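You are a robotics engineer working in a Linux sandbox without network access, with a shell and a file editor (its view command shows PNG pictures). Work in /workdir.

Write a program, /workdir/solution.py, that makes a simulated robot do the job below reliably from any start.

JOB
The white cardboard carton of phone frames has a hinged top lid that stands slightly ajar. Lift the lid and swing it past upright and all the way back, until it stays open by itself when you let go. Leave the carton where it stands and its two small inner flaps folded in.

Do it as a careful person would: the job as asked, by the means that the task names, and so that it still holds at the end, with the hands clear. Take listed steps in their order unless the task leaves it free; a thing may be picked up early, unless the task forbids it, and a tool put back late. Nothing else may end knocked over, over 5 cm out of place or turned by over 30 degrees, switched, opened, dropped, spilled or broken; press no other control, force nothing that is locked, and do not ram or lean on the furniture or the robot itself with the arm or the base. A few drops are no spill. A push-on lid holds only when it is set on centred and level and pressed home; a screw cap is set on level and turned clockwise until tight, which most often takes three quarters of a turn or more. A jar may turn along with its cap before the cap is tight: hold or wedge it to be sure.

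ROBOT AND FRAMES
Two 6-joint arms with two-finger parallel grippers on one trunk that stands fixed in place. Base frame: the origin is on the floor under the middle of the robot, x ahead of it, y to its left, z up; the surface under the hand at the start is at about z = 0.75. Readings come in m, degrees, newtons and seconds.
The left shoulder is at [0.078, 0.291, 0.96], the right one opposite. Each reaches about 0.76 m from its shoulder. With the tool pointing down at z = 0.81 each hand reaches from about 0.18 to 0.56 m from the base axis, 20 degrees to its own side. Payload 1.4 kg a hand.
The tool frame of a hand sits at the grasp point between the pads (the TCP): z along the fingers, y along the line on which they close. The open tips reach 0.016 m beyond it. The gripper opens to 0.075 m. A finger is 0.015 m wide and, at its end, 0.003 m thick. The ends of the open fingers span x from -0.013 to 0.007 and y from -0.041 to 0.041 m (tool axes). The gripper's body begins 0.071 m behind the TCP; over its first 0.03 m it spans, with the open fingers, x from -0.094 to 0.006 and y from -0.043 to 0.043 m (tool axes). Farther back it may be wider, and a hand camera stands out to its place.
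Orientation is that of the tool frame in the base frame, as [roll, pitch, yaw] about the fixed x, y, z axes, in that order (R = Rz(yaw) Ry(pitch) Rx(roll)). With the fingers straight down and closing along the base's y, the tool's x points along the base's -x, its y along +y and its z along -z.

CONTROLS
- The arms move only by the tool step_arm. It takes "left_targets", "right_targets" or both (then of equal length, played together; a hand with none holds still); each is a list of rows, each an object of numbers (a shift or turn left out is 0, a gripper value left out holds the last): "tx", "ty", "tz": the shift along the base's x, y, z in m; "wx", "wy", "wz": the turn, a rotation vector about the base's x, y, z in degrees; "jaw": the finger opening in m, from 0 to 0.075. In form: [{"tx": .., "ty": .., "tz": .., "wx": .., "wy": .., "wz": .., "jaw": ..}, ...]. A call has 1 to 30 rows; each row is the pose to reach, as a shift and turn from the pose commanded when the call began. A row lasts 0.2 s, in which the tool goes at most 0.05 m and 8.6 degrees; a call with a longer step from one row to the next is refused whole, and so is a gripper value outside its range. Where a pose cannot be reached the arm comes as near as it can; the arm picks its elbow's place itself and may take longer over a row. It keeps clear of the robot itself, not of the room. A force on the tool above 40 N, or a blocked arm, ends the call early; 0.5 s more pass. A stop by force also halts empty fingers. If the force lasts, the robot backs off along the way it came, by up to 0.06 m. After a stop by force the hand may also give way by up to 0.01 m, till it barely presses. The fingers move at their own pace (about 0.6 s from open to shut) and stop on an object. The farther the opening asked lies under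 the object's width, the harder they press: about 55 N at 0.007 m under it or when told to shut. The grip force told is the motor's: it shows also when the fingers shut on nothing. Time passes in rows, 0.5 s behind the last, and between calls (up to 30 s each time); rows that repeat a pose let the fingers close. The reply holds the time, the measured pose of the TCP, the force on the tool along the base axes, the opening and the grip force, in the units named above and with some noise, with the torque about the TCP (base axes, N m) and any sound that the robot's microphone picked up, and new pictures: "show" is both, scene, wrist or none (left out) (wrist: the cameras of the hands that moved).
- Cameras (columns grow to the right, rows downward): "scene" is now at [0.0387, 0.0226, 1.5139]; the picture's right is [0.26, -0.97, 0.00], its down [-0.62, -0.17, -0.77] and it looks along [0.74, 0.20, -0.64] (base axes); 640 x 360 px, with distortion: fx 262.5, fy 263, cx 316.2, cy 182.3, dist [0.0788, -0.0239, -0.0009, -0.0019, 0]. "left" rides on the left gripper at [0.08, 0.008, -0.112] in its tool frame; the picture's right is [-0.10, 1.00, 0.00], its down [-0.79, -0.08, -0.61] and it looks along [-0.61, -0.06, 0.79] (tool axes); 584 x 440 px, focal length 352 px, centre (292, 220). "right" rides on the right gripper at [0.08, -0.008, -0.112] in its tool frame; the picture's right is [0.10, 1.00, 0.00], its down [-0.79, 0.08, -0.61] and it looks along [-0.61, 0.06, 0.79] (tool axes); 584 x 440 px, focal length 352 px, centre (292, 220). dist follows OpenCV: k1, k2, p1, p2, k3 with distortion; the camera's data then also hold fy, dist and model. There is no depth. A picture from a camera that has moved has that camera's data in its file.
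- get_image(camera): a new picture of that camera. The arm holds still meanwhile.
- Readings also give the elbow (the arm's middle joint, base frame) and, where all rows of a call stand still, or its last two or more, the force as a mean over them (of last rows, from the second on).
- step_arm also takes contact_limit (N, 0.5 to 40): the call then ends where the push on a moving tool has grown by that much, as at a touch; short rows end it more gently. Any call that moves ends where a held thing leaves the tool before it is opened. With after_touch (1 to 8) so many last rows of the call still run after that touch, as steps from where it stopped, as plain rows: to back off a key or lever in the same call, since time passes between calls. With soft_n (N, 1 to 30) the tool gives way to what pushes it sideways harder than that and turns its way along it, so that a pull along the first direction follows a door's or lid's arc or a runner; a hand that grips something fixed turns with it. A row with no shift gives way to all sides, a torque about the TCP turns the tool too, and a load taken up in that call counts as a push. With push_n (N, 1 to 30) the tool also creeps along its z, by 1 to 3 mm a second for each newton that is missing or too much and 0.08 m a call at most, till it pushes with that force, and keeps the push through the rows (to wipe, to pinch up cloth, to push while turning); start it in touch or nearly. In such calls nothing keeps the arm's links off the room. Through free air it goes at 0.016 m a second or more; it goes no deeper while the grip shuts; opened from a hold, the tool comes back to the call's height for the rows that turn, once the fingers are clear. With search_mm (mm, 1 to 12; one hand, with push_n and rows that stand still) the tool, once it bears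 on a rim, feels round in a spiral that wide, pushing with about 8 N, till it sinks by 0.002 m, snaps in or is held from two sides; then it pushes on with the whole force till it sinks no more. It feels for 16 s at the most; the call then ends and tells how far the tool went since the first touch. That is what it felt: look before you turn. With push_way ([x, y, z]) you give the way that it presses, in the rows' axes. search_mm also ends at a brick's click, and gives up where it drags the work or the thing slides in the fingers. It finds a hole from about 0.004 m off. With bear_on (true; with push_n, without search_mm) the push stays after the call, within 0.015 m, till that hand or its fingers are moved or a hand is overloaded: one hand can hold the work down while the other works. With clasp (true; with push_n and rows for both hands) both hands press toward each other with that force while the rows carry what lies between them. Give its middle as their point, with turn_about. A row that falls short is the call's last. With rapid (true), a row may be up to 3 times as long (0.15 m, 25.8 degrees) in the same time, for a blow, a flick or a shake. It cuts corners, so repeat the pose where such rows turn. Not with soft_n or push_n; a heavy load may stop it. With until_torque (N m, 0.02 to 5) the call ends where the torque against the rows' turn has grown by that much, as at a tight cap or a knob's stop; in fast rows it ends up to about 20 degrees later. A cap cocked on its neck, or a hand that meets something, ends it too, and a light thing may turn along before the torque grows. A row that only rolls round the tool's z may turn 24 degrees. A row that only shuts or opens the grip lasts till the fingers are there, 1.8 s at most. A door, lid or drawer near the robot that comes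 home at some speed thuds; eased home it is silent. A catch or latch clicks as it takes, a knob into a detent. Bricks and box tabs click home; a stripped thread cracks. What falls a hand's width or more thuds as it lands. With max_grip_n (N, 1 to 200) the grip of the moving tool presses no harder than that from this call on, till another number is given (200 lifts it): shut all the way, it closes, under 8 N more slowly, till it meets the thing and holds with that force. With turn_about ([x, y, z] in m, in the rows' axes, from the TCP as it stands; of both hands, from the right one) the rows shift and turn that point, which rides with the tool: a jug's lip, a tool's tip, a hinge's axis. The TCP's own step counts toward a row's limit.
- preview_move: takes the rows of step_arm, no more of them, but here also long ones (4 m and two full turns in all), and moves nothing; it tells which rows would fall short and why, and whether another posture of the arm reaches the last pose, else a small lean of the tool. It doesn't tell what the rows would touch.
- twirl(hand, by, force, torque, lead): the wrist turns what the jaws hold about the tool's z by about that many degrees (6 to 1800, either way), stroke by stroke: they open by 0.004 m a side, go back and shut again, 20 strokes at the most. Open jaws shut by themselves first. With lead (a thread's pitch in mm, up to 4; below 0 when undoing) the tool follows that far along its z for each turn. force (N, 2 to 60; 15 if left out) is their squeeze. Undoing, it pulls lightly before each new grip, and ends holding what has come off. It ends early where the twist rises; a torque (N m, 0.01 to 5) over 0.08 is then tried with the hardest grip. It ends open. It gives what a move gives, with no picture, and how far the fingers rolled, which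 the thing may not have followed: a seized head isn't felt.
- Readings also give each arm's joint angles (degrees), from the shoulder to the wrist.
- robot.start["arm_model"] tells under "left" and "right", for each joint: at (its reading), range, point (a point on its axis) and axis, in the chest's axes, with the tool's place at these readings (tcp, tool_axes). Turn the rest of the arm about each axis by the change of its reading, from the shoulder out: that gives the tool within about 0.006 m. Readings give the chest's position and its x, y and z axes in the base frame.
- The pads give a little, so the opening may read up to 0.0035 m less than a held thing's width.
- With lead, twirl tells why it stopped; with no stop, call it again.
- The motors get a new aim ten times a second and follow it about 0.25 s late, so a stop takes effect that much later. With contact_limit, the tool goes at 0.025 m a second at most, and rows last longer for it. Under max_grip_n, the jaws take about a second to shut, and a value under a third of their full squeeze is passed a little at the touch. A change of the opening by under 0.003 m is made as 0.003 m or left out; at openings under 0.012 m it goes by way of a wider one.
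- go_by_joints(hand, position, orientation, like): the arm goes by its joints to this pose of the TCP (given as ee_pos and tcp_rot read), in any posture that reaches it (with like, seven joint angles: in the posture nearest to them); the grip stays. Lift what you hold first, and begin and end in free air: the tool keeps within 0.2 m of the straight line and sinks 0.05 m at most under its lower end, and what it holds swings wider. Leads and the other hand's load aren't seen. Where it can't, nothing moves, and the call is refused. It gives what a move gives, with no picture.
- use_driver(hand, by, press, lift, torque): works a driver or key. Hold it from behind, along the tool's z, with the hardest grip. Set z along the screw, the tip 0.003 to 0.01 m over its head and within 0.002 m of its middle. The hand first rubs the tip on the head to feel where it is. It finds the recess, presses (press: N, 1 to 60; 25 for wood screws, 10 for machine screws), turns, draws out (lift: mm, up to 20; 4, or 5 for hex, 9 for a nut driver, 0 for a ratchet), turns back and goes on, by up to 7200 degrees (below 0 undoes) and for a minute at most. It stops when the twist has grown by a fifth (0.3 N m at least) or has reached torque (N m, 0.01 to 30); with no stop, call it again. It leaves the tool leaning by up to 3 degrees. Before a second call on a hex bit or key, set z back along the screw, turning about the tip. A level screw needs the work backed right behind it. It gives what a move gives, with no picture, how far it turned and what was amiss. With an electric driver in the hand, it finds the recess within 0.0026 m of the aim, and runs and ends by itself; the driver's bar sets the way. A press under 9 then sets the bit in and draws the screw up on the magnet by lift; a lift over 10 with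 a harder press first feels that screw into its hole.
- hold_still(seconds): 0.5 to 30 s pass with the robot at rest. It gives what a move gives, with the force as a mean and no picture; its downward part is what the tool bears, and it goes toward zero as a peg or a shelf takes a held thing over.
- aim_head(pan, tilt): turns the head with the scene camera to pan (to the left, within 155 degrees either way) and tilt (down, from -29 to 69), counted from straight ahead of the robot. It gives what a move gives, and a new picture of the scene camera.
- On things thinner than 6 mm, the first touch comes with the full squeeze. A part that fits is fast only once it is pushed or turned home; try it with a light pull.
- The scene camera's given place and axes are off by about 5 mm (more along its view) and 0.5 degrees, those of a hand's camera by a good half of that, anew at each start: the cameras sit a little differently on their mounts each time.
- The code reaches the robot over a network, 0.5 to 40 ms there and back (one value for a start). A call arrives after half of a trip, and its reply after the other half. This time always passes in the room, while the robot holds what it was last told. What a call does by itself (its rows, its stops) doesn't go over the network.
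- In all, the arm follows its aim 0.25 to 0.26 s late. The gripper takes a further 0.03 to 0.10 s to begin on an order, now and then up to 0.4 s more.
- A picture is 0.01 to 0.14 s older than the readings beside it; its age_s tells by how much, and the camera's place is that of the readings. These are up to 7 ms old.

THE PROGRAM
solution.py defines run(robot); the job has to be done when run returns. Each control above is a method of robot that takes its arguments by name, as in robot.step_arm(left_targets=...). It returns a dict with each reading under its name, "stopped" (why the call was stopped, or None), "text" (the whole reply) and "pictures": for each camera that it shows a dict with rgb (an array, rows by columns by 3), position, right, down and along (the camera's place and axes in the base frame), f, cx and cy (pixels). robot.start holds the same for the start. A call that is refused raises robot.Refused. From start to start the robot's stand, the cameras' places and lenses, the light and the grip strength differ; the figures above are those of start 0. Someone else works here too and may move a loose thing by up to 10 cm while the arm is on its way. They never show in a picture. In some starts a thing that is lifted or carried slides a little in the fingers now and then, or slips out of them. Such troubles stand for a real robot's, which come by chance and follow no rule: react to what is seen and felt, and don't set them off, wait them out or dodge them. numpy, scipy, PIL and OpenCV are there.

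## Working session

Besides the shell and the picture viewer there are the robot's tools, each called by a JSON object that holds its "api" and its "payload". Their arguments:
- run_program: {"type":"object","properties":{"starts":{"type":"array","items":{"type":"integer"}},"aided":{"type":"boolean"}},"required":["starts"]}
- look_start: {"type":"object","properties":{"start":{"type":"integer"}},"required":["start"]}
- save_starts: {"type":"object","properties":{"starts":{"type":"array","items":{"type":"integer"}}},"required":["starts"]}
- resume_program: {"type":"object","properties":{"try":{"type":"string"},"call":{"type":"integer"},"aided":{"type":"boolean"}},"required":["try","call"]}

Start 0 reads:
clock: 0.0
left_ee_pos: [0.2871, 0.1719, 1.0292]
left_tcp_rot: [179.7, 0.1, 179.9]
left_wrist_force: [-0.2, 0.4, 0.3]
left_torque: [0.01, 0.02, -0.04]
left_gripper_width: 0.075
left_gripper_force: 0.0
left_joint angles: [25.5, 7.0, 0.0, 85.8, 87.2, 90.4, 25.4]
left_elbow: [0.107, 0.2769, 1.2221]
right_ee_pos: [0.397, -0.2993, 0.8843]
right_tcp_rot: [-179.6, 0.0, -179.4]
right_wrist_force: [0.3, -0.2, -0.2]
right_torque: [0.01, 0.0, -0.01]
right_gripper_width: 0.075
right_gripper_force: 0.1
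right_joint angles: [0.3, 26.8, 0.0, 93.3, 59.9, 90.4, -0.3]
right_elbow: [0.1989, -0.2989, 1.1959]
chest position: [0.0001, 0.0001, 0.9601]
chest axes: [[1.0, 0.0, 0.0], [0.0, 1.0, 0.0], [0.0, 0.0, 1.0]]
head pan, tilt: [15.0, 40.1]
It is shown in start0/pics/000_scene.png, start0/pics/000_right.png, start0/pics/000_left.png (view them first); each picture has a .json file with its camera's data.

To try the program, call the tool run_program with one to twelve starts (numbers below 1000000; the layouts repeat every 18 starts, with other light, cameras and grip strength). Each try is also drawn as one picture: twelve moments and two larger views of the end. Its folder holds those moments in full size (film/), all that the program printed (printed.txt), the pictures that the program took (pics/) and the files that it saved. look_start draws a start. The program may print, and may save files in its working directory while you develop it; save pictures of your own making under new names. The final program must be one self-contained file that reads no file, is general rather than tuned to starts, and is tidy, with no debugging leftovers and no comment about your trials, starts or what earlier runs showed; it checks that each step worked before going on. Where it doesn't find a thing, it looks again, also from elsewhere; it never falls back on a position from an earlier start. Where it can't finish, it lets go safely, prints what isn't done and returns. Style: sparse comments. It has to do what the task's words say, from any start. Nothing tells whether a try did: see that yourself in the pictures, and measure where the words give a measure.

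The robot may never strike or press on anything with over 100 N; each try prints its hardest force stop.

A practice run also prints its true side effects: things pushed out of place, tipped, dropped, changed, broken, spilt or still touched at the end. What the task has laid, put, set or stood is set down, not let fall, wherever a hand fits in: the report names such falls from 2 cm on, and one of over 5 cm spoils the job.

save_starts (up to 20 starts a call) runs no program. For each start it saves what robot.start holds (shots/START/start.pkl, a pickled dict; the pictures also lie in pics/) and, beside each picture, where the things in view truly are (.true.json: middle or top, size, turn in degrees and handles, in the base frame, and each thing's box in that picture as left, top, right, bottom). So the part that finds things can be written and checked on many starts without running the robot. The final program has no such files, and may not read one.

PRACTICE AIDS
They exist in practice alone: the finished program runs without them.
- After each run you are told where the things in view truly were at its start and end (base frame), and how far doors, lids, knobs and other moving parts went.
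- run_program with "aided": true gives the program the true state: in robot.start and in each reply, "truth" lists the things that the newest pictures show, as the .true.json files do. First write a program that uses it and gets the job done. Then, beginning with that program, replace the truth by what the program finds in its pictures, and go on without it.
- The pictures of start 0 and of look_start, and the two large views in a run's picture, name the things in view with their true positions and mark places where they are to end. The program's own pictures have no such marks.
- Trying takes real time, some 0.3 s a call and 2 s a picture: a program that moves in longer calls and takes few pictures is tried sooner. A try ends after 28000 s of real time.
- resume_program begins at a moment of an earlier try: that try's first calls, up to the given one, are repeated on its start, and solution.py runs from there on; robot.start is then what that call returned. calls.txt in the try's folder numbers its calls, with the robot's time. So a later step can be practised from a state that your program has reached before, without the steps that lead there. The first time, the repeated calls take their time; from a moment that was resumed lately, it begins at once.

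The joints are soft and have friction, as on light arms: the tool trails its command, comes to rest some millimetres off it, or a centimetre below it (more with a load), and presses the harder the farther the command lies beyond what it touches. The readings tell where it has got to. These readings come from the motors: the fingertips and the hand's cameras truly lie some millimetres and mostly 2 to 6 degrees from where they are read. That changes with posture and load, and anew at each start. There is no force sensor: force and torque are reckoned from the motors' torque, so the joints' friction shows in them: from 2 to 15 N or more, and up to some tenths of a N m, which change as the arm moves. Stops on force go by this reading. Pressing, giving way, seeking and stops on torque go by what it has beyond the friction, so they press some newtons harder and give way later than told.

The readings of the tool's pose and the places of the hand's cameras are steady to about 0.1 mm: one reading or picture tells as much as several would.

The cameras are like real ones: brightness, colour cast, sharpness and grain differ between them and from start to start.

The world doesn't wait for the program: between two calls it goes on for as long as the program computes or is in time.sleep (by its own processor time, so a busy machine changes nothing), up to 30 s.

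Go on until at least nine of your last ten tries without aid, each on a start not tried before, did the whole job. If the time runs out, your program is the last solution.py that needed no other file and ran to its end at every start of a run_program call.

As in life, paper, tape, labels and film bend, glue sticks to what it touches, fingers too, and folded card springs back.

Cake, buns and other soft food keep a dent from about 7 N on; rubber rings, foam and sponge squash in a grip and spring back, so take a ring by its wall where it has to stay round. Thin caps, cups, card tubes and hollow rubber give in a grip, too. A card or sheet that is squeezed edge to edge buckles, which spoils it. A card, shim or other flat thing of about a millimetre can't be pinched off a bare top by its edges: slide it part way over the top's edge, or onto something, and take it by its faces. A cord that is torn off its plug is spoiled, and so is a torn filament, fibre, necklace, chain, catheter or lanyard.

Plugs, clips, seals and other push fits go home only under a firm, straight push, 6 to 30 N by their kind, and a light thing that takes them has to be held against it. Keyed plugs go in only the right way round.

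```bash
cd /workdir; ls -laR . | head -50; cat start0/pics/*.json
```

```text
.:
total 16
drwxr-xr-x  4 agent agent 4096 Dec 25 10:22 .
drwxr-xr-x 22 root  root  4096 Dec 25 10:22 ..
drwxr-xr-x  2 agent agent 4096 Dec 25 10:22 pics
drwxr-xr-x  3 agent agent 4096 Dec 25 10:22 start0

./pics:
total 8
drwxr-xr-x 2 agent agent 4096 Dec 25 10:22 .
drwxr-xr-x 4 agent agent 4096 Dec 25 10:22 ..

./start0:
total 12
drwxr-xr-x 3 agent agent 4096 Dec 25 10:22 .
drwxr-xr-x 4 agent agent 4096 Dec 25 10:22 ..
drwxr-xr-x 2 agent agent 4096 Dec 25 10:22 pics

./start0/pics:
total 1124
drwxr-xr-x 2 agent agent   4096 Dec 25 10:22 .
drwxr-xr-x 3 agent agent   4096 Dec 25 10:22 ..
-rw-r--r-- 1 agent agent    198 Jan  1  1970 000_left.json
-rw-r--r-- 1 agent agent 374494 Jan  1  1970 000_left.png
-rw-r--r-- 1 agent agent    197 Jan  1  1970 000_right.json
-rw-r--r-- 1 agent agent 334371 Jan  1  1970 000_right.png
-rw-r--r-- 1 agent agent    278 Jan  1  1970 000_scene.json
-rw-r--r-- 1 agent agent 415427 Jan  1  1970 000_scene.png
{"position": [0.2074, 0.1792, 1.141], "right": [0.0984, 0.9951, 0.0063], "down": [0.7851, -0.0816, 0.6141], "along": [0.6116, -0.0554, -0.7892], "f": 352.1, "cx": 292.0, "cy": 220.0, "age_s": 0.022}{"position": [0.3164, -0.3069, 0.9961], "right": [-0.108, 0.9942, -0.0076], "down": [0.7855, 0.09, 0.6123], "along": [0.6093, 0.0601, -0.7906], "f": 352.1, "cx": 292.0, "cy": 220.0, "age_s": 0.038}{"position": [0.0387, 0.0226, 1.5139], "right": [0.2582, -0.9661, 0.0], "down": [-0.6217, -0.1662, -0.7654], "along": [0.7395, 0.1977, -0.6435], "f": 262.5, "cx": 316.2, "cy": 182.3, "fy": 263.0, "dist": [0.0788, -0.0239, -0.0009, -0.0019, 0], "model": "radial", "age_s": 0.053}
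```

View /workdir/start0/pics/000_scene.png

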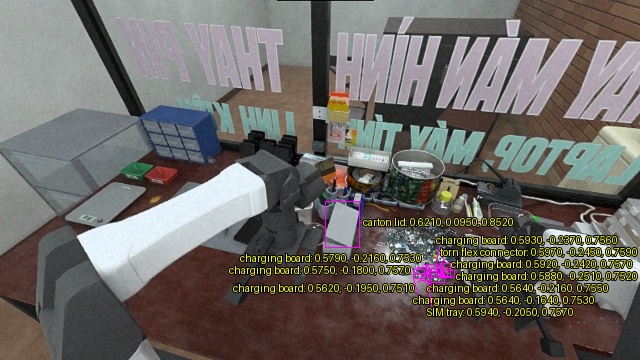

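View /workdir/start0/pics/000_right.png

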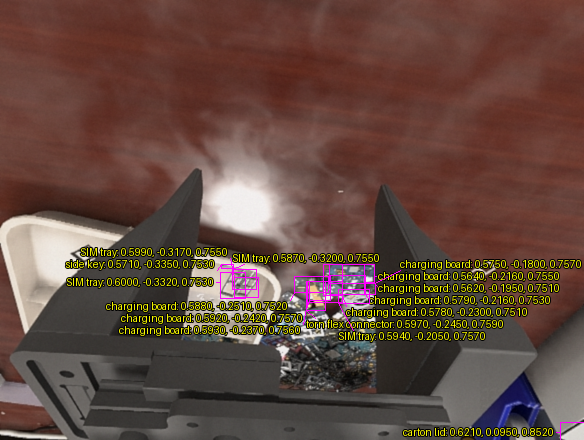

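View /workdir/start0/pics/000_left.png

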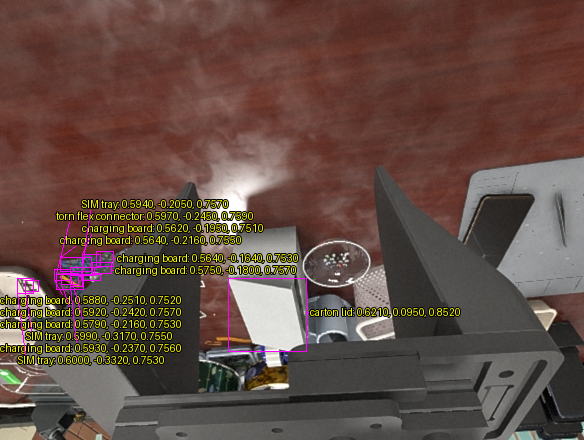

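{"api": "save_starts", "payload": {"starts": [0,1,2,3,4,5,6,7,8,9,10,11,12,13,14,15,16,17]}}

```text
shots/0: start.pkl, pics/000_scene.true.json, pics/000_right.true.json, pics/000_left.true.json
shots/1: start.pkl, pics/000_scene.true.json, pics/000_right.true.json, pics/000_left.true.json
shots/2: start.pkl, pics/000_scene.true.json, pics/000_right.true.json, pics/000_left.true.json
shots/3: start.pkl, pics/000_scene.true.json, pics/000_right.true.json, pics/000_left.true.json
shots/4: start.pkl, pics/000_scene.true.json, pics/000_right.true.json, pics/000_left.true.json
shots/5: start.pkl, pics/000_scene.true.json, pics/000_right.true.json, pics/000_left.true.json
shots/6: start.pkl, pics/000_scene.true.json, pics/000_right.true.json, pics/000_left.true.json
shots/7: start.pkl, pics/000_scene.true.json, pics/000_right.true.json, pics/000_left.true.json
shots/8: start.pkl, pics/000_scene.true.json, pics/000_right.true.json, pics/000_left.true.json
shots/9: start.pkl, pics/000_scene.true.json, pics/000_right.true.json, pics/000_left.true.json
shots/10: start.pkl, pics/000_scene.true.json, pics/000_right.true.json, pics/000_left.true.json
shots/11: start.pkl, pics/000_scene.true.json, pics/000_right.true.json, pics/000_left.true.json
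shots/12: start.pkl, pics/000_scene.true.json, pics/000_right.true.json, pics/000_left.true.json
shots/13: start.pkl, pics/000_scene.true.json, pics/000_right.true.json, pics/000_left.true.json
shots/14: start.pkl, pics/000_scene.true.json, pics/000_right.true.json, pics/000_left.true.json
shots/15: start.pkl, pics/000_scene.true.json, pics/000_right.true.json, pics/000_left.true.json
shots/16: start.pkl, pics/000_scene.true.json, pics/000_right.true.json, pics/000_left.true.json
shots/17: start.pkl, pics/000_scene.true.json, pics/000_right.true.json, pics/000_left.true.json
```

{"api": "look_start", "payload": {"start": 1}}

```text
clock: 0.0
left_ee_pos: [0.3015, 0.159, 1.0307]
left_tcp_rot: [-179.1, 2.6, 180.0]
left_wrist_force: [0.5, -0.1, 0.1]
left_torque: [0.01, 0.02, 0.0]
left_gripper_width: 0.0751
left_gripper_force: 0.0
left_joint angles: [26.5, 8.6, 0.0, 83.3, 85.2, 90.3, 26.5]
left_elbow: [0.1129, 0.273, 1.2212]
right_ee_pos: [0.2582, -0.0912, 1.029]
right_tcp_rot: [-180.0, 0.4, -179.9]
right_wrist_force: [0.1, 0.5, 0.1]
right_torque: [0.02, -0.01, -0.02]
right_gripper_width: 0.0751
right_gripper_force: 0.1
right_joint angles: [40.9, 11.2, 0.0, 80.9, 87.5, 90.3, 40.8]
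right_elbow: [0.1138, -0.253, 1.219]
chest position: [0.0001, -0.0001, 0.9599]
chest axes: [[1.0, -0.0002, 0.0], [0.0002, 1.0, 0.0], [0.0, 0.0, 1.0]]
head pan, tilt: [7.7, 57.2]
pictures: runs/002_start1/pics/000_scene.png, runs/002_start1/pics/000_right.png, runs/002_start1/pics/000_left.png
```

```bash
cd /workdir; cat shots/0/pics/000_scene.true.json | head -c 2500; echo; python3 -c "
import pickle,json
for s in range(18):
    d=pickle.load(open(f'shots/{s}/start.pkl','rb'))
    t=json.load(open(f'shots/{s}/pics/000_scene.true.json'))
    if s==0:
        for k,v in d.items():
            if k!='pictures': print(k,v)
        print(type(t))
"; nproc; python3 -c "import cv2,scipy;print(cv2.__version__,scipy.__version__)"; pip list 2>/dev/null | head -50
```

```text
{"time_s": 0.0, "things": [{"name": "carton lid", "centre": [0.621, 0.095, 0.852], "handles": [[0.622, 0.128, 0.864]], "moves": "turns", "axis": [1.0, -0.02, 0.0], "pivot": [0.62, 0.049, 0.837], "now": 18.0, "shut_open": [0.0, 200.0], "box": [325, 201, 359, 247]}, {"name": "side key", "centre": [0.571, -0.335, 0.753], "size": [0.018, 0.003, 0.002], "yaw": -77.0, "tilt": 0, "foot_top_z": [0.752, 0.754]}, {"name": "charging board", "centre": [0.564, -0.216, 0.755], "size": [0.044, 0.023, 0.002], "yaw": -90.0, "tilt": 5, "foot_top_z": [0.752, 0.758], "box": [427, 273, 444, 282]}, {"name": "SIM tray", "centre": [0.587, -0.32, 0.755], "size": [0.03, 0.015, 0.002], "yaw": -20.0, "tilt": 13, "foot_top_z": [0.752, 0.757]}, {"name": "charging board", "centre": [0.578, -0.23, 0.751], "size": [0.044, 0.023, 0.002], "yaw": 174.0, "tilt": 0, "foot_top_z": [0.75, 0.752]}, {"name": "charging board", "centre": [0.588, -0.251, 0.752], "size": [0.034, 0.023, 0.002], "yaw": -74.0, "tilt": 4, "foot_top_z": [0.75, 0.755], "box":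 [442, 270, 454, 277]}, {"name": "charging board", "centre": [0.562, -0.195, 0.751], "size": [0.044, 0.023, 0.002], "yaw": 110.0, "tilt": 0, "foot_top_z": [0.75, 0.752], "box": [421, 273, 431, 280]}, {"name": "charging board", "centre": [0.592, -0.242, 0.757], "size": [0.028, 0.017, 0.002], "yaw": -1.0, "tilt": 4, "foot_top_z": [0.755, 0.759], "box": [441, 267, 447, 276]}, {"name": "charging board", "centre": [0.579, -0.216, 0.753], "size": [0.034, 0.023, 0.002], "yaw": -125.0, "tilt": 0, "foot_top_z": [0.752, 0.754], "box": [428, 268, 441, 277]}, {"name": "SIM tray", "centre": [0.599, -0.317, 0.755], "size": [0.03, 0.015, 0.002], "yaw": -20.0, "tilt": 13, "foot_top_z": [0.752, 0.757]}, {"name": "torn flex connector", "centre": [0.597, -0.245, 0.759], "size": [0.044, 0.008, 0.001], "yaw": 27.0, "tilt": 5, "foot_top_z": [0.758, 0.76], "box": [440, 263, 450, 276]}, {"name": "charging board", "centre": [0.593, -0.237, 0.756], "size": [0.034, 0.023, 0.002], "yaw": 149.0, "tilt": 4, "foot_top_z": [0.753, 0.758], "box": [436, 265, 443, 275]}, {"name": "SIM tray", "centre": [0.6, -0.332, 0.753], "size": [0.036, 0.015, 0.002], "yaw": -18.0, "tilt": 0, "foot_top_z": [0.752, 0.754]}, {"name": "charging board", "centre": [0.575, -0.18, 0.757], "size": [0.034, 0.023, 0.002], "yaw": 137.0, "tilt": 17, "foot_top_z": [0.75, 0.764], "box": [417, 267, 429, 274]}, {"name": "charging board", "centre": [0.564, -0.164, 0.753], "size": [0.034, 0.023, 0.002], "yaw": -57.0, "t
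stopped None
text clock: 0.0
left_ee_pos: [0.2871, 0.1719, 1.0292]
left_tcp_rot: [179.7, 0.1, 179.9]
left_wrist_force: [-0.2, 0.4, 0.3]
left_torque: [0.01, 0.02, -0.04]
left_gripper_width: 0.075
left_gripper_force: 0.0
left_joint angles: [25.5, 7.0, 0.0, 85.8, 87.2, 90.4, 25.4]
left_elbow: [0.107, 0.2769, 1.2221]
right_ee_pos: [0.397, -0.2993, 0.8843]
right_tcp_rot: [-179.6, 0.0, -179.4]
right_wrist_force: [0.3, -0.2, -0.2]
right_torque: [0.01, 0.0, -0.01]
right_gripper_width: 0.075
right_gripper_force: 0.1
right_joint angles: [0.3, 26.8, 0.0, 93.3, 59.9, 90.4, -0.3]
right_elbow: [0.1989, -0.2989, 1.1959]
chest position: [0.0001, 0.0001, 0.9601]
chest axes: [[1.0, 0.0, 0.0], [0.0, 1.0, 0.0], [0.0, 0.0, 1.0]]
head pan, tilt: [15.0, 40.1]
clock 0.0
left_ee_pos [0.2871, 0.1719, 1.0292]
left_tcp_rot [179.7, 0.1, 179.9]
left_wrist_force [-0.2, 0.4, 0.3]
left_torque [0.01, 0.02, -0.04]
left_gripper_width 0.075
left_gripper_force 0.0
left_joint angles [25.5, 7.0, 0.0, 85.8, 87.2, 90.4, 25.4]
left_elbow [0.107, 0.2769, 1.2221]
right_ee_pos [0.397, -0.2993, 0.8843]
right_tcp_rot [-179.6, 0.0, -179.4]
right_wrist_force [0.3, -0.2, -0.2]
right_torque [0.01, 0.0, -0.01]
right_gripper_width 0.075
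right_gripper_force 0.1
right_joint angles [0.3, 26.8, 0.0, 93.3, 59.9, 90.4, -0.3]
right_elbow [0.1989, -0.2989, 1.1959]
chest position [0.0001, 0.0001, 0.9601]
chest axes [[1.0, 0.0, 0.0], [0.0, 1.0, 0.0], [0.0, 0.0, 1.0]]
head pan, tilt [15.0, 40.1]
arm_model {'left': {'at': [25.5, 7.04, 0.0, 85.84, 87.18, 90.35, 25.43], 'range': [[-148.0, 173.0], [-88.0, 118.0], [0.0, 0.0], [2.0, 175.0], [-88.0, 88.0], [2.0, 178.0], [-118.0, 118.0]], 'point': [[0.06, 0.3, -0.0409], [0.078, 0.2914, 0.0], [0.078, 0.2914, 0.0], [0.1072, 0.2774, 0.262], [0.3308, 0.1708, 0.3096], [0.3664, 0.1539, 0.2356], [0.3308, 0.1711, 0.2003]], 'axis': [[0.0, 0.0, -1.0], [0.4304, 0.9026, 0.0], [0.0, 0.0, 0.0], [0.4304, 0.9026, 0.0], [0.4304, 0.9026, 0.0], [0.9026, -0.4304, -0.001], [-0.0017, -0.006, 1.0]], 'slides': [False, False, False, False, False, False, False], 'tcp': [0.287, 0.1719, 0.0693], 'tool_axes': [[-1.0, 0.0011, -0.0017], [0.0011, 1.0, 0.006], [0.0017, 0.006, -1.0]]}, 'right': {'at': [0.33, 26.82, 0.0, 93.29, 59.91, 90.42, -0.25], 'range': [[-148.0, 173.0], [-88.0, 118.0], [0.0, 0.0], [2.0, 175.0], [-88.0, 88.0], [2.0, 178.0], [-118.0, 118.0]], 'point': [[0.06, -0.3, -0.0409], [0.08, -0.2999, 0.0], [0.08, -0.2999, 0.0], [0.1991, -0.2992, 0.2356], [0.4411, -0.2977, 0.1646], [0.4806, -0.2975, 0.0906], [0.4411, -0.298, 0.0553]], 'axis': [[0.0, 0.0, 1.0], [-0.0058, 1.0, 0.0], [0.0, 0.0, 0.0], [-0.0058, 1.0, 0.0], [-0.0058, 1.0, 0.0], [-1.0, -0.0058, 0.0003], [-0.0003, -0.0073, -1.0]], 'slides': [False, False, False, False, False, False, False], 'tcp': [0.3971, -0.2994, -0.0757], 'tool_axes': [[-0.9999, -0.0103, 0.0003], [-0.0103, 0.9999, -0.0073], [-0.0003, -0.0073, -1.0]]}}
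<class 'dict'>
2
4.12.0 1.16.1
```

View /workdir/runs/002_start1/pics/000_scene.png

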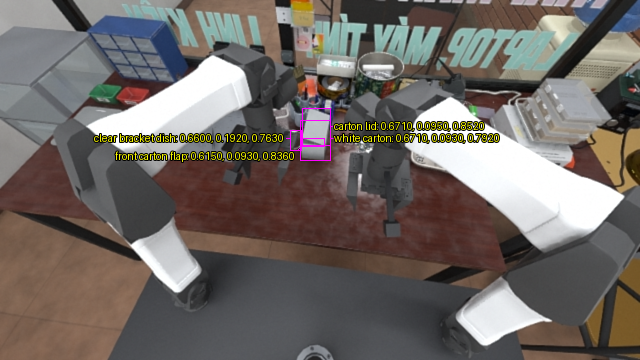

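```bash
cd /workdir; python3 -c "
import pickle,json
for s in range(18):
    d=pickle.load(open(f'shots/{s}/start.pkl','rb'))
    seen={}
    for c in ['scene','left','right']:
        t=json.load(open(f'shots/{s}/pics/000_{c}.true.json'))
        for th in t['things']:
            if 'carton' in th['name']:
                seen.setdefault(th['name'],th)
    print('==',s,d['left_ee_pos'],d['right_ee_pos'],d['head pan, tilt'],d['pictures']['scene']['position'], d['chest position'])
    for k,v in seen.items(): print('   ',v)
"
python3 -c "
import json,glob
names={}
for f in glob.glob('/workdir/shots/*/pics/*.true.json'):
    for th in json.load(open(f))['things']:
        names.setdefault(th['name'],[]).append(th)
for k,v in names.items(): print(k,len(v),v[0])
"
```

```text
== 0 [0.2871, 0.1719, 1.0292] [0.397, -0.2993, 0.8843] [15.0, 40.1] [0.0387 0.0226 1.5139] [0.0001, 0.0001, 0.9601]
    {'name': 'carton lid', 'centre': [0.621, 0.095, 0.852], 'handles': [[0.622, 0.128, 0.864]], 'moves': 'turns', 'axis': [1.0, -0.02, 0.0], 'pivot': [0.62, 0.049, 0.837], 'now': 18.0, 'shut_open': [0.0, 200.0], 'box': [325, 201, 359, 247]}
== 1 [0.3015, 0.159, 1.0307] [0.2582, -0.0912, 1.029] [7.7, 57.2] [0.025  0.0095 1.4898] [0.0001, -0.0001, 0.9599]
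    {'name': 'carton lid', 'centre': [0.671, 0.095, 0.852], 'handles': [[0.672, 0.128, 0.864]], 'moves': 'turns', 'axis': [1.0, -0.02, 0.0], 'pivot': [0.67, 0.048, 0.837], 'now': 18.0, 'shut_open': [0.0, 200.0], 'box': [302, 108, 330, 145]}
    {'name': 'front carton flap', 'centre': [0.615, 0.093, 0.836], 'moves': 'turns', 'axis': [-0.02, -1.0, 0.0], 'pivot': [0.591, 0.095, 0.836], 'now': -0.0, 'shut_open': [0.0, 190.0], 'box': [301, 138, 324, 146]}
    {'name': 'white carton', 'centre': [0.671, 0.093, 0.792], 'size': [0.09, 0.16, 0.085], 'yaw': -91.0, 'tilt': 0, 'foot_top_z': [0.75, 0.835], 'box': [300, 120, 330, 160]}
== 2 [0.2519, 0.1028, 1.0298] [0.2561, -0.0975, 1.0296] [0.5, 53.3] [3.000e-02 7.000e-04 1.495e+00] [-0.0002, 0.0, 0.9599]
    {'name': 'carton lid', 'centre': [0.671, 0.045, 0.852], 'handles': [[0.672, 0.078, 0.864]], 'moves': 'turns', 'axis': [1.0, -0.02, 0.0], 'pivot': [0.67, -0.002, 0.837], 'now': 18.0, 'shut_open': [0.0, 200.0], 'box': [296, 132, 321, 167]}
    {'name': 'front carton flap', 'centre': [0.615, 0.043, 0.836], 'moves': 'turns', 'axis': [-0.02, -1.0, 0.0], 'pivot': [0.591, 0.045, 0.836], 'now': -0.0, 'shut_open': [0.0, 190.0], 'box': [296, 162, 319, 167]}
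== 3 [0.2806, 0.1792, 1.03] [0.2521, -0.1056, 1.0298] [15.2, 44.8] [0.0351 0.0221 1.5068] [-0.0001, 0.0001, 0.96]
    {'name': 'carton lid', 'centre': [0.621, 0.095, 0.852], 'handles': [[0.622, 0.128, 0.864]], 'moves': 'turns', 'axis': [1.0, -0.02, 0.0], 'pivot': [0.62, 0.049, 0.837], 'now': 18.0, 'shut_open': [0.0, 200.0], 'box': [325, 176, 359, 220]}
    {'name': 'front carton flap', 'centre': [0.565, 0.093, 0.836], 'moves': 'turns', 'axis': [-0.02, -1.0, 0.0], 'pivot': [0.541, 0.095, 0.836], 'now': -0.0, 'shut_open': [0.0, 190.0], 'box': [323, 210, 349, 221]}
    {'name': 'white carton', 'centre': [0.621, 0.093, 0.792], 'size': [0.09, 0.16, 0.085], 'yaw': -91.0, 'tilt': 0, 'foot_top_z': [0.75, 0.835], 'box': [322, 182, 359, 236]}
== 4 [0.2963, 0.1527, 1.0301] [0.2598, -0.0842, 1.0287] [23.6, 37.4] [0.036  0.0359 1.518 ] [-0.0001, -0.0, 0.96]
    {'name': 'carton lid', 'centre': [0.671, 0.095, 0.852], 'handles': [[0.672, 0.128, 0.864]], 'moves': 'turns', 'axis': [1.0, -0.02, 0.0], 'pivot': [0.67, 0.048, 0.837], 'now': 18.0, 'shut_open': [0.0, 200.0], 'box': [358, 215, 396, 265]}
    {'name': 'front carton flap', 'centre': [0.615, 0.093, 0.836], 'moves': 'turns', 'axis': [-0.02, -1.0, 0.0], 'pivot': [0.591, 0.095, 0.836], 'now': -0.0, 'shut_open': [0.0, 190.0], 'box': [357, 250, 384, 266]}
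== 5 [0.2598, 0.4635, 1.0267] [0.2473, -0.114, 1.0294] [-2.7, 43.6] [ 0.039  -0.004   1.5086] [0.0001, 0.0002, 0.9601]
    {'name': 'carton lid', 'centre': [0.671, 0.045, 0.852], 'handles': [[0.672, 0.078, 0.864]], 'moves': 'turns', 'axis': [1.0, -0.02, 0.0], 'pivot': [0.67, -0.001, 0.837], 'now': 18.0, 'shut_open': [0.0, 200.0], 'box': [280, 176, 305, 213]}
    {'name': 'front carton flap', 'centre': [0.615, 0.043, 0.836], 'moves': 'turns', 'axis': [-0.02, -1.0, 0.0], 'pivot': [0.591, 0.045, 0.836], 'now': -0.0, 'shut_open': [0.0, 190.0], 'box': [280, 208, 304, 214]}
== 6 [0.2806, 0.1826, 1.0299] [0.3977, -0.2996, 0.8842] [18.5, 46.3] [0.0325 0.0262 1.5046] [0.0001, -0.0, 0.96]
    {'name': 'carton lid', 'centre': [0.621, 0.095, 0.852], 'handles': [[0.622, 0.128, 0.864]], 'moves': 'turns', 'axis': [1.0, -0.02, 0.0], 'pivot': [0.62, 0.049, 0.837], 'now': 18.0, 'shut_open': [0.0, 200.0], 'box': [338, 174, 374, 222]}
== 7 [0.2947, 0.1542, 1.0298] [0.3977, -0.3022, 0.8845] [-20.3, 42.1] [ 0.0349 -0.0299  1.5108] [-0.0, -0.0001, 0.96]
    {'name': 'carton lid', 'centre': [0.671, 0.095, 0.852], 'handles': [[0.672, 0.128, 0.864]], 'moves': 'turns', 'axis': [1.0, -0.02, 0.0], 'pivot': [0.67, 0.049, 0.837], 'now': 18.0, 'shut_open': [0.0, 200.0], 'box': [195, 205, 227, 242]}
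== 8 [0.2503, 0.1081, 1.0293] [0.2553, -0.1019, 1.0291] [-4.6, 44.3] [ 0.0382 -0.0068  1.5075] [0.0001, 0.0, 0.96]
    {'name': 'carton lid', 'centre': [0.671, 0.045, 0.852], 'handles': [[0.672, 0.078, 0.864]], 'moves': 'turns', 'axis': [1.0, -0.02, 0.0], 'pivot': [0.67, -0.001, 0.837], 'now': 18.0, 'shut_open': [0.0, 200.0], 'box': [278, 174, 301, 211]}
    {'name': 'front carton flap', 'centre': [0.615, 0.043, 0.836], 'moves': 'turns', 'axis': [-0.02, -1.0, 0.0], 'pivot': [0.591, 0.045, 0.836], 'now': -0.0, 'shut_open': [0.0, 190.0], 'box': [276, 207, 300, 212]}
== 9 [0.2445, 0.4786, 1.0277] [0.3985, -0.2994, 0.8845] [0.5, 44.7] [3.810e-02 7.000e-04 1.507e+00] [-0.0002, -0.0, 0.9601]
    {'name': 'carton lid', 'centre': [0.621, 0.095, 0.852], 'handles': [[0.622, 0.128, 0.864]], 'moves': 'turns', 'axis': [1.0, -0.02, 0.0], 'pivot': [0.62, 0.049, 0.837], 'now': 18.0, 'shut_open': [0.0, 200.0], 'box': [273, 182, 304, 223]}
== 10 [0.299, 0.1462, 1.0289] [0.3959, -0.2999, 0.8844] [-2.5, 60.6] [ 0.0232 -0.003   1.483 ] [0.0, 0.0001, 0.96]
    {'name': 'carton lid', 'centre': [0.671, 0.095, 0.852], 'handles': [[0.672, 0.128, 0.864]], 'moves': 'turns', 'axis': [1.0, -0.02, 0.0], 'pivot': [0.67, 0.049, 0.837], 'now': 18.0, 'shut_open': [0.0, 200.0], 'box': [271, 100, 295, 135]}
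== 11 [0.2595, 0.4629, 1.0273] [0.2574, -0.0873, 1.0289] [8.0, 41.3] [0.0411 0.0123 1.511 ] [0.0001, 0.0, 0.9601]
    {'name': 'carton lid', 'centre': [0.671, 0.045, 0.852], 'handles': [[0.672, 0.078, 0.864]], 'moves': 'turns', 'axis': [1.0, -0.02, 0.0], 'pivot': [0.67, -0.002, 0.837], 'now': 18.0, 'shut_open': [0.0, 200.0], 'box': [317, 187, 342, 222]}
    {'name': 'front carton flap', 'centre': [0.615, 0.043, 0.836], 'moves': 'turns', 'axis': [-0.02, -1.0, 0.0], 'pivot': [0.591, 0.045, 0.836], 'now': -0.0, 'shut_open': [0.0, 190.0], 'box': [316, 215, 338, 222]}
== 12 [0.2448, 0.1168, 1.0293] [0.2961, -0.148, 1.0292] [14.3, 44.8] [0.0355 0.0208 1.5069] [0.0001, -0.0, 0.9602]
    {'name': 'carton lid', 'centre': [0.671, 0.045, 0.852], 'handles': [[0.672, 0.078, 0.864]], 'moves': 'turns', 'axis': [1.0, -0.02, 0.0], 'pivot': [0.67, -0.002, 0.837], 'now': 18.0, 'shut_open': [0.0, 200.0], 'box': [346, 171, 376, 215]}
    {'name': 'front carton flap', 'centre': [0.615, 0.043, 0.836], 'moves': 'turns', 'axis': [-0.02, -1.0, 0.0], 'pivot': [0.591, 0.045, 0.836], 'now': -0.0, 'shut_open': [0.0, 190.0], 'box': [342, 205, 369, 216]}
== 13 [0.259, 0.4638, 1.0266] [0.3974, -0.2998, 0.8845] [0.3, 44.0] [3.860e-02 4.000e-04 1.508e+00] [0.0001, -0.0001, 0.96]
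    {'name': 'carton lid', 'centre': [0.671, 0.045, 0.852], 'handles': [[0.672, 0.078, 0.864]], 'moves': 'turns', 'axis': [1.0, -0.02, 0.0], 'pivot': [0.67, -0.001, 0.837], 'now': 18.0, 'shut_open': [0.0, 200.0], 'box': [296, 175, 319, 208]}
== 14 [0.2598, 0.4643, 1.0261] [0.2547, -0.0956, 1.0301] [11.4, 59.5] [0.0216 0.0136 1.4871] [-0.0002, -0.0001, 0.9601]
    {'name': 'carton lid', 'centre': [0.671, 0.045, 0.852], 'handles': [[0.672, 0.078, 0.864]], 'moves': 'turns', 'axis': [1.0, -0.02, 0.0], 'pivot': [0.67, -0.002, 0.837], 'now': 18.0, 'shut_open': [0.0, 200.0], 'box': [328, 103, 355, 141]}
    {'name': 'front carton flap', 'centre': [0.615, 0.043, 0.836], 'moves': 'turns', 'axis': [-0.02, -1.0, 0.0], 'pivot': [0.591, 0.045, 0.836], 'now': -0.0, 'shut_open': [0.0, 190.0], 'box': [327, 133, 349, 142]}
== 15 [0.2475, 0.1121, 1.0299] [0.297, -0.1486, 1.0287] [-6.9, 42.0] [ 0.0396 -0.0103  1.5109] [-0.0001, -0.0003, 0.9599]
    {'name': 'carton lid', 'centre': [0.671, 0.045, 0.852], 'handles': [[0.672, 0.078, 0.864]], 'moves': 'turns', 'axis': [1.0, -0.02, 0.0], 'pivot': [0.67, -0.002, 0.837], 'now': 18.0, 'shut_open': [0.0, 200.0], 'box': [271, 182, 297, 218]}
    {'name': 'front carton flap', 'centre': [0.615, 0.043, 0.836], 'moves': 'turns', 'axis': [-0.02, -1.0, 0.0], 'pivot': [0.591, 0.045, 0.836], 'now': -0.0, 'shut_open': [0.0, 190.0], 'box': [271, 215, 297, 220]}
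== 16 [0.2592, 0.4636, 1.0262] [0.2568, -0.0952, 1.0294] [-14.0, 40.9] [ 0.0385 -0.0211  1.5127] [-0.0002, 0.0002, 0.9603]
    {'name': 'carton lid', 'centre': [0.671, 0.045, 0.852], 'handles': [[0.672, 0.078, 0.864]], 'moves': 'turns', 'axis': [1.0, -0.02, 0.0], 'pivot': [0.67, -0.002, 0.837], 'now': 18.0, 'shut_open': [0.0, 200.0], 'box': [246, 196, 273, 228]}
    {'name': 'front carton flap', 'centre': [0.615, 0.043, 0.836], 'moves': 'turns', 'axis': [-0.02, -1.0, 0.0], 'pivot': [0.591, 0.045, 0.836], 'now': -0.0, 'shut_open': [0.0, 190.0], 'box': [248, 227, 272, 233]}
== 17 [0.2914, 0.1648, 1.0295] [0.3979, -0.3013, 0.8848] [-18.2, 37.9] [ 0.0388 -0.0278  1.5173] [-0.0, -0.0001, 0.9599]
    {'name': 'carton lid', 'centre': [0.671, 0.045, 0.852], 'handles': [[0.672, 0.078, 0.864]], 'moves': 'turns', 'axis': [1.0, -0.02, 0.0], 'pivot': [0.67, -0.001, 0.837], 'now': 18.0, 'shut_open': [0.0, 200.0], 'box': [210, 226, 246, 270]}
carton lid 54 {'name': 'carton lid', 'centre': [0.621, 0.095, 0.852], 'handles': [[0.622, 0.128, 0.864]], 'moves': 'turns', 'axis': [1.0, -0.02, 0.0], 'pivot': [0.62, 0.049, 0.837], 'now': 18.0, 'shut_open': [0.0, 200.0], 'box': [325, 176, 359, 220]}
front carton flap 33 {'name': 'front carton flap', 'centre': [0.565, 0.093, 0.836], 'moves': 'turns', 'axis': [-0.02, -1.0, 0.0], 'pivot': [0.541, 0.095, 0.836], 'now': -0.0, 'shut_open': [0.0, 190.0], 'box': [323, 210, 349, 221]}
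SIM tray 159 {'name': 'SIM tray', 'centre': [0.543, -0.086, 0.751], 'size': [0.024, 0.016, 0.002], 'yaw': -30.0, 'tilt': 0, 'foot_top_z': [0.75, 0.751]}
charging board 270 {'name': 'charging board', 'centre': [0.555, -0.129, 0.754], 'size': [0.028, 0.017, 0.002], 'yaw': -70.0, 'tilt': 10, 'foot_top_z': [0.75, 0.758]}
shield can 24 {'name': 'shield can', 'centre': [0.558, -0.146, 0.757], 'size': [0.017, 0.013, 0.002], 'yaw': -140.0, 'tilt': 7, 'foot_top_z': [0.755, 0.759]}
sleeved phone frame 9 {'name': 'sleeved phone frame', 'centre': [0.621, 0.131, 0.792], 'size': [0.005, 0.148, 0.077], 'yaw': -91.0, 'tilt': 0, 'foot_top_z': [0.754, 0.831]}
clear bracket dish 6 {'name': 'clear bracket dish', 'centre': [0.61, 0.192, 0.763], 'size': [0.102, 0.102, 0.027], 'yaw': -90.0, 'tilt': 0, 'foot_top_z': [0.75, 0.777], 'box': [308, 196, 326, 219]}
white carton 6 {'name': 'white carton', 'centre': [0.621, 0.093, 0.792], 'size': [0.09, 0.16, 0.085], 'yaw': -91.0, 'tilt': 0, 'foot_top_z': [0.75, 0.835], 'box': [322, 182, 359, 236]}
torn flex connector 21 {'name': 'torn flex connector', 'centre': [0.647, -0.295, 0.759], 'size': [0.044, 0.008, 0.001], 'yaw': 27.0, 'tilt': 5, 'foot_top_z': [0.758, 0.76], 'box': [330, 240, 341, 248]}
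side key 12 {'name': 'side key', 'centre': [0.571, -0.335, 0.753], 'size': [0.018, 0.003, 0.002], 'yaw': -77.0, 'tilt': 0, 'foot_top_z': [0.752, 0.754]}
antenna strip 3 {'name': 'antenna strip', 'centre': [0.635, -0.391, 0.753], 'size': [0.042, 0.003, 0.002], 'yaw': -15.0, 'tilt': 0, 'foot_top_z': [0.752, 0.754]}
```

```bash
cd /workdir; python3 -c "
import cv2,numpy as np
for g in range(3):
    ims=[cv2.imread(f'shots/{s}/pics/000_scene.png') for s in range(g*6,g*6+6)]
    print([i.shape for i in ims])
    cv2.imwrite(f'pics/m{g}.png',np.vstack([np.hstack(ims[i:i+2]) for i in (0,2,4)]))
"
```

```text
[(360, 640, 3), (360, 640, 3), (360, 640, 3), (360, 640, 3), (360, 640, 3), (360, 640, 3)]
[(360, 640, 3), (360, 640, 3), (360, 640, 3), (360, 640, 3), (360, 640, 3), (360, 640, 3)]
[(360, 640, 3), (360, 640, 3), (360, 640, 3), (360, 640, 3), (360, 640, 3), (360, 640, 3)]
```

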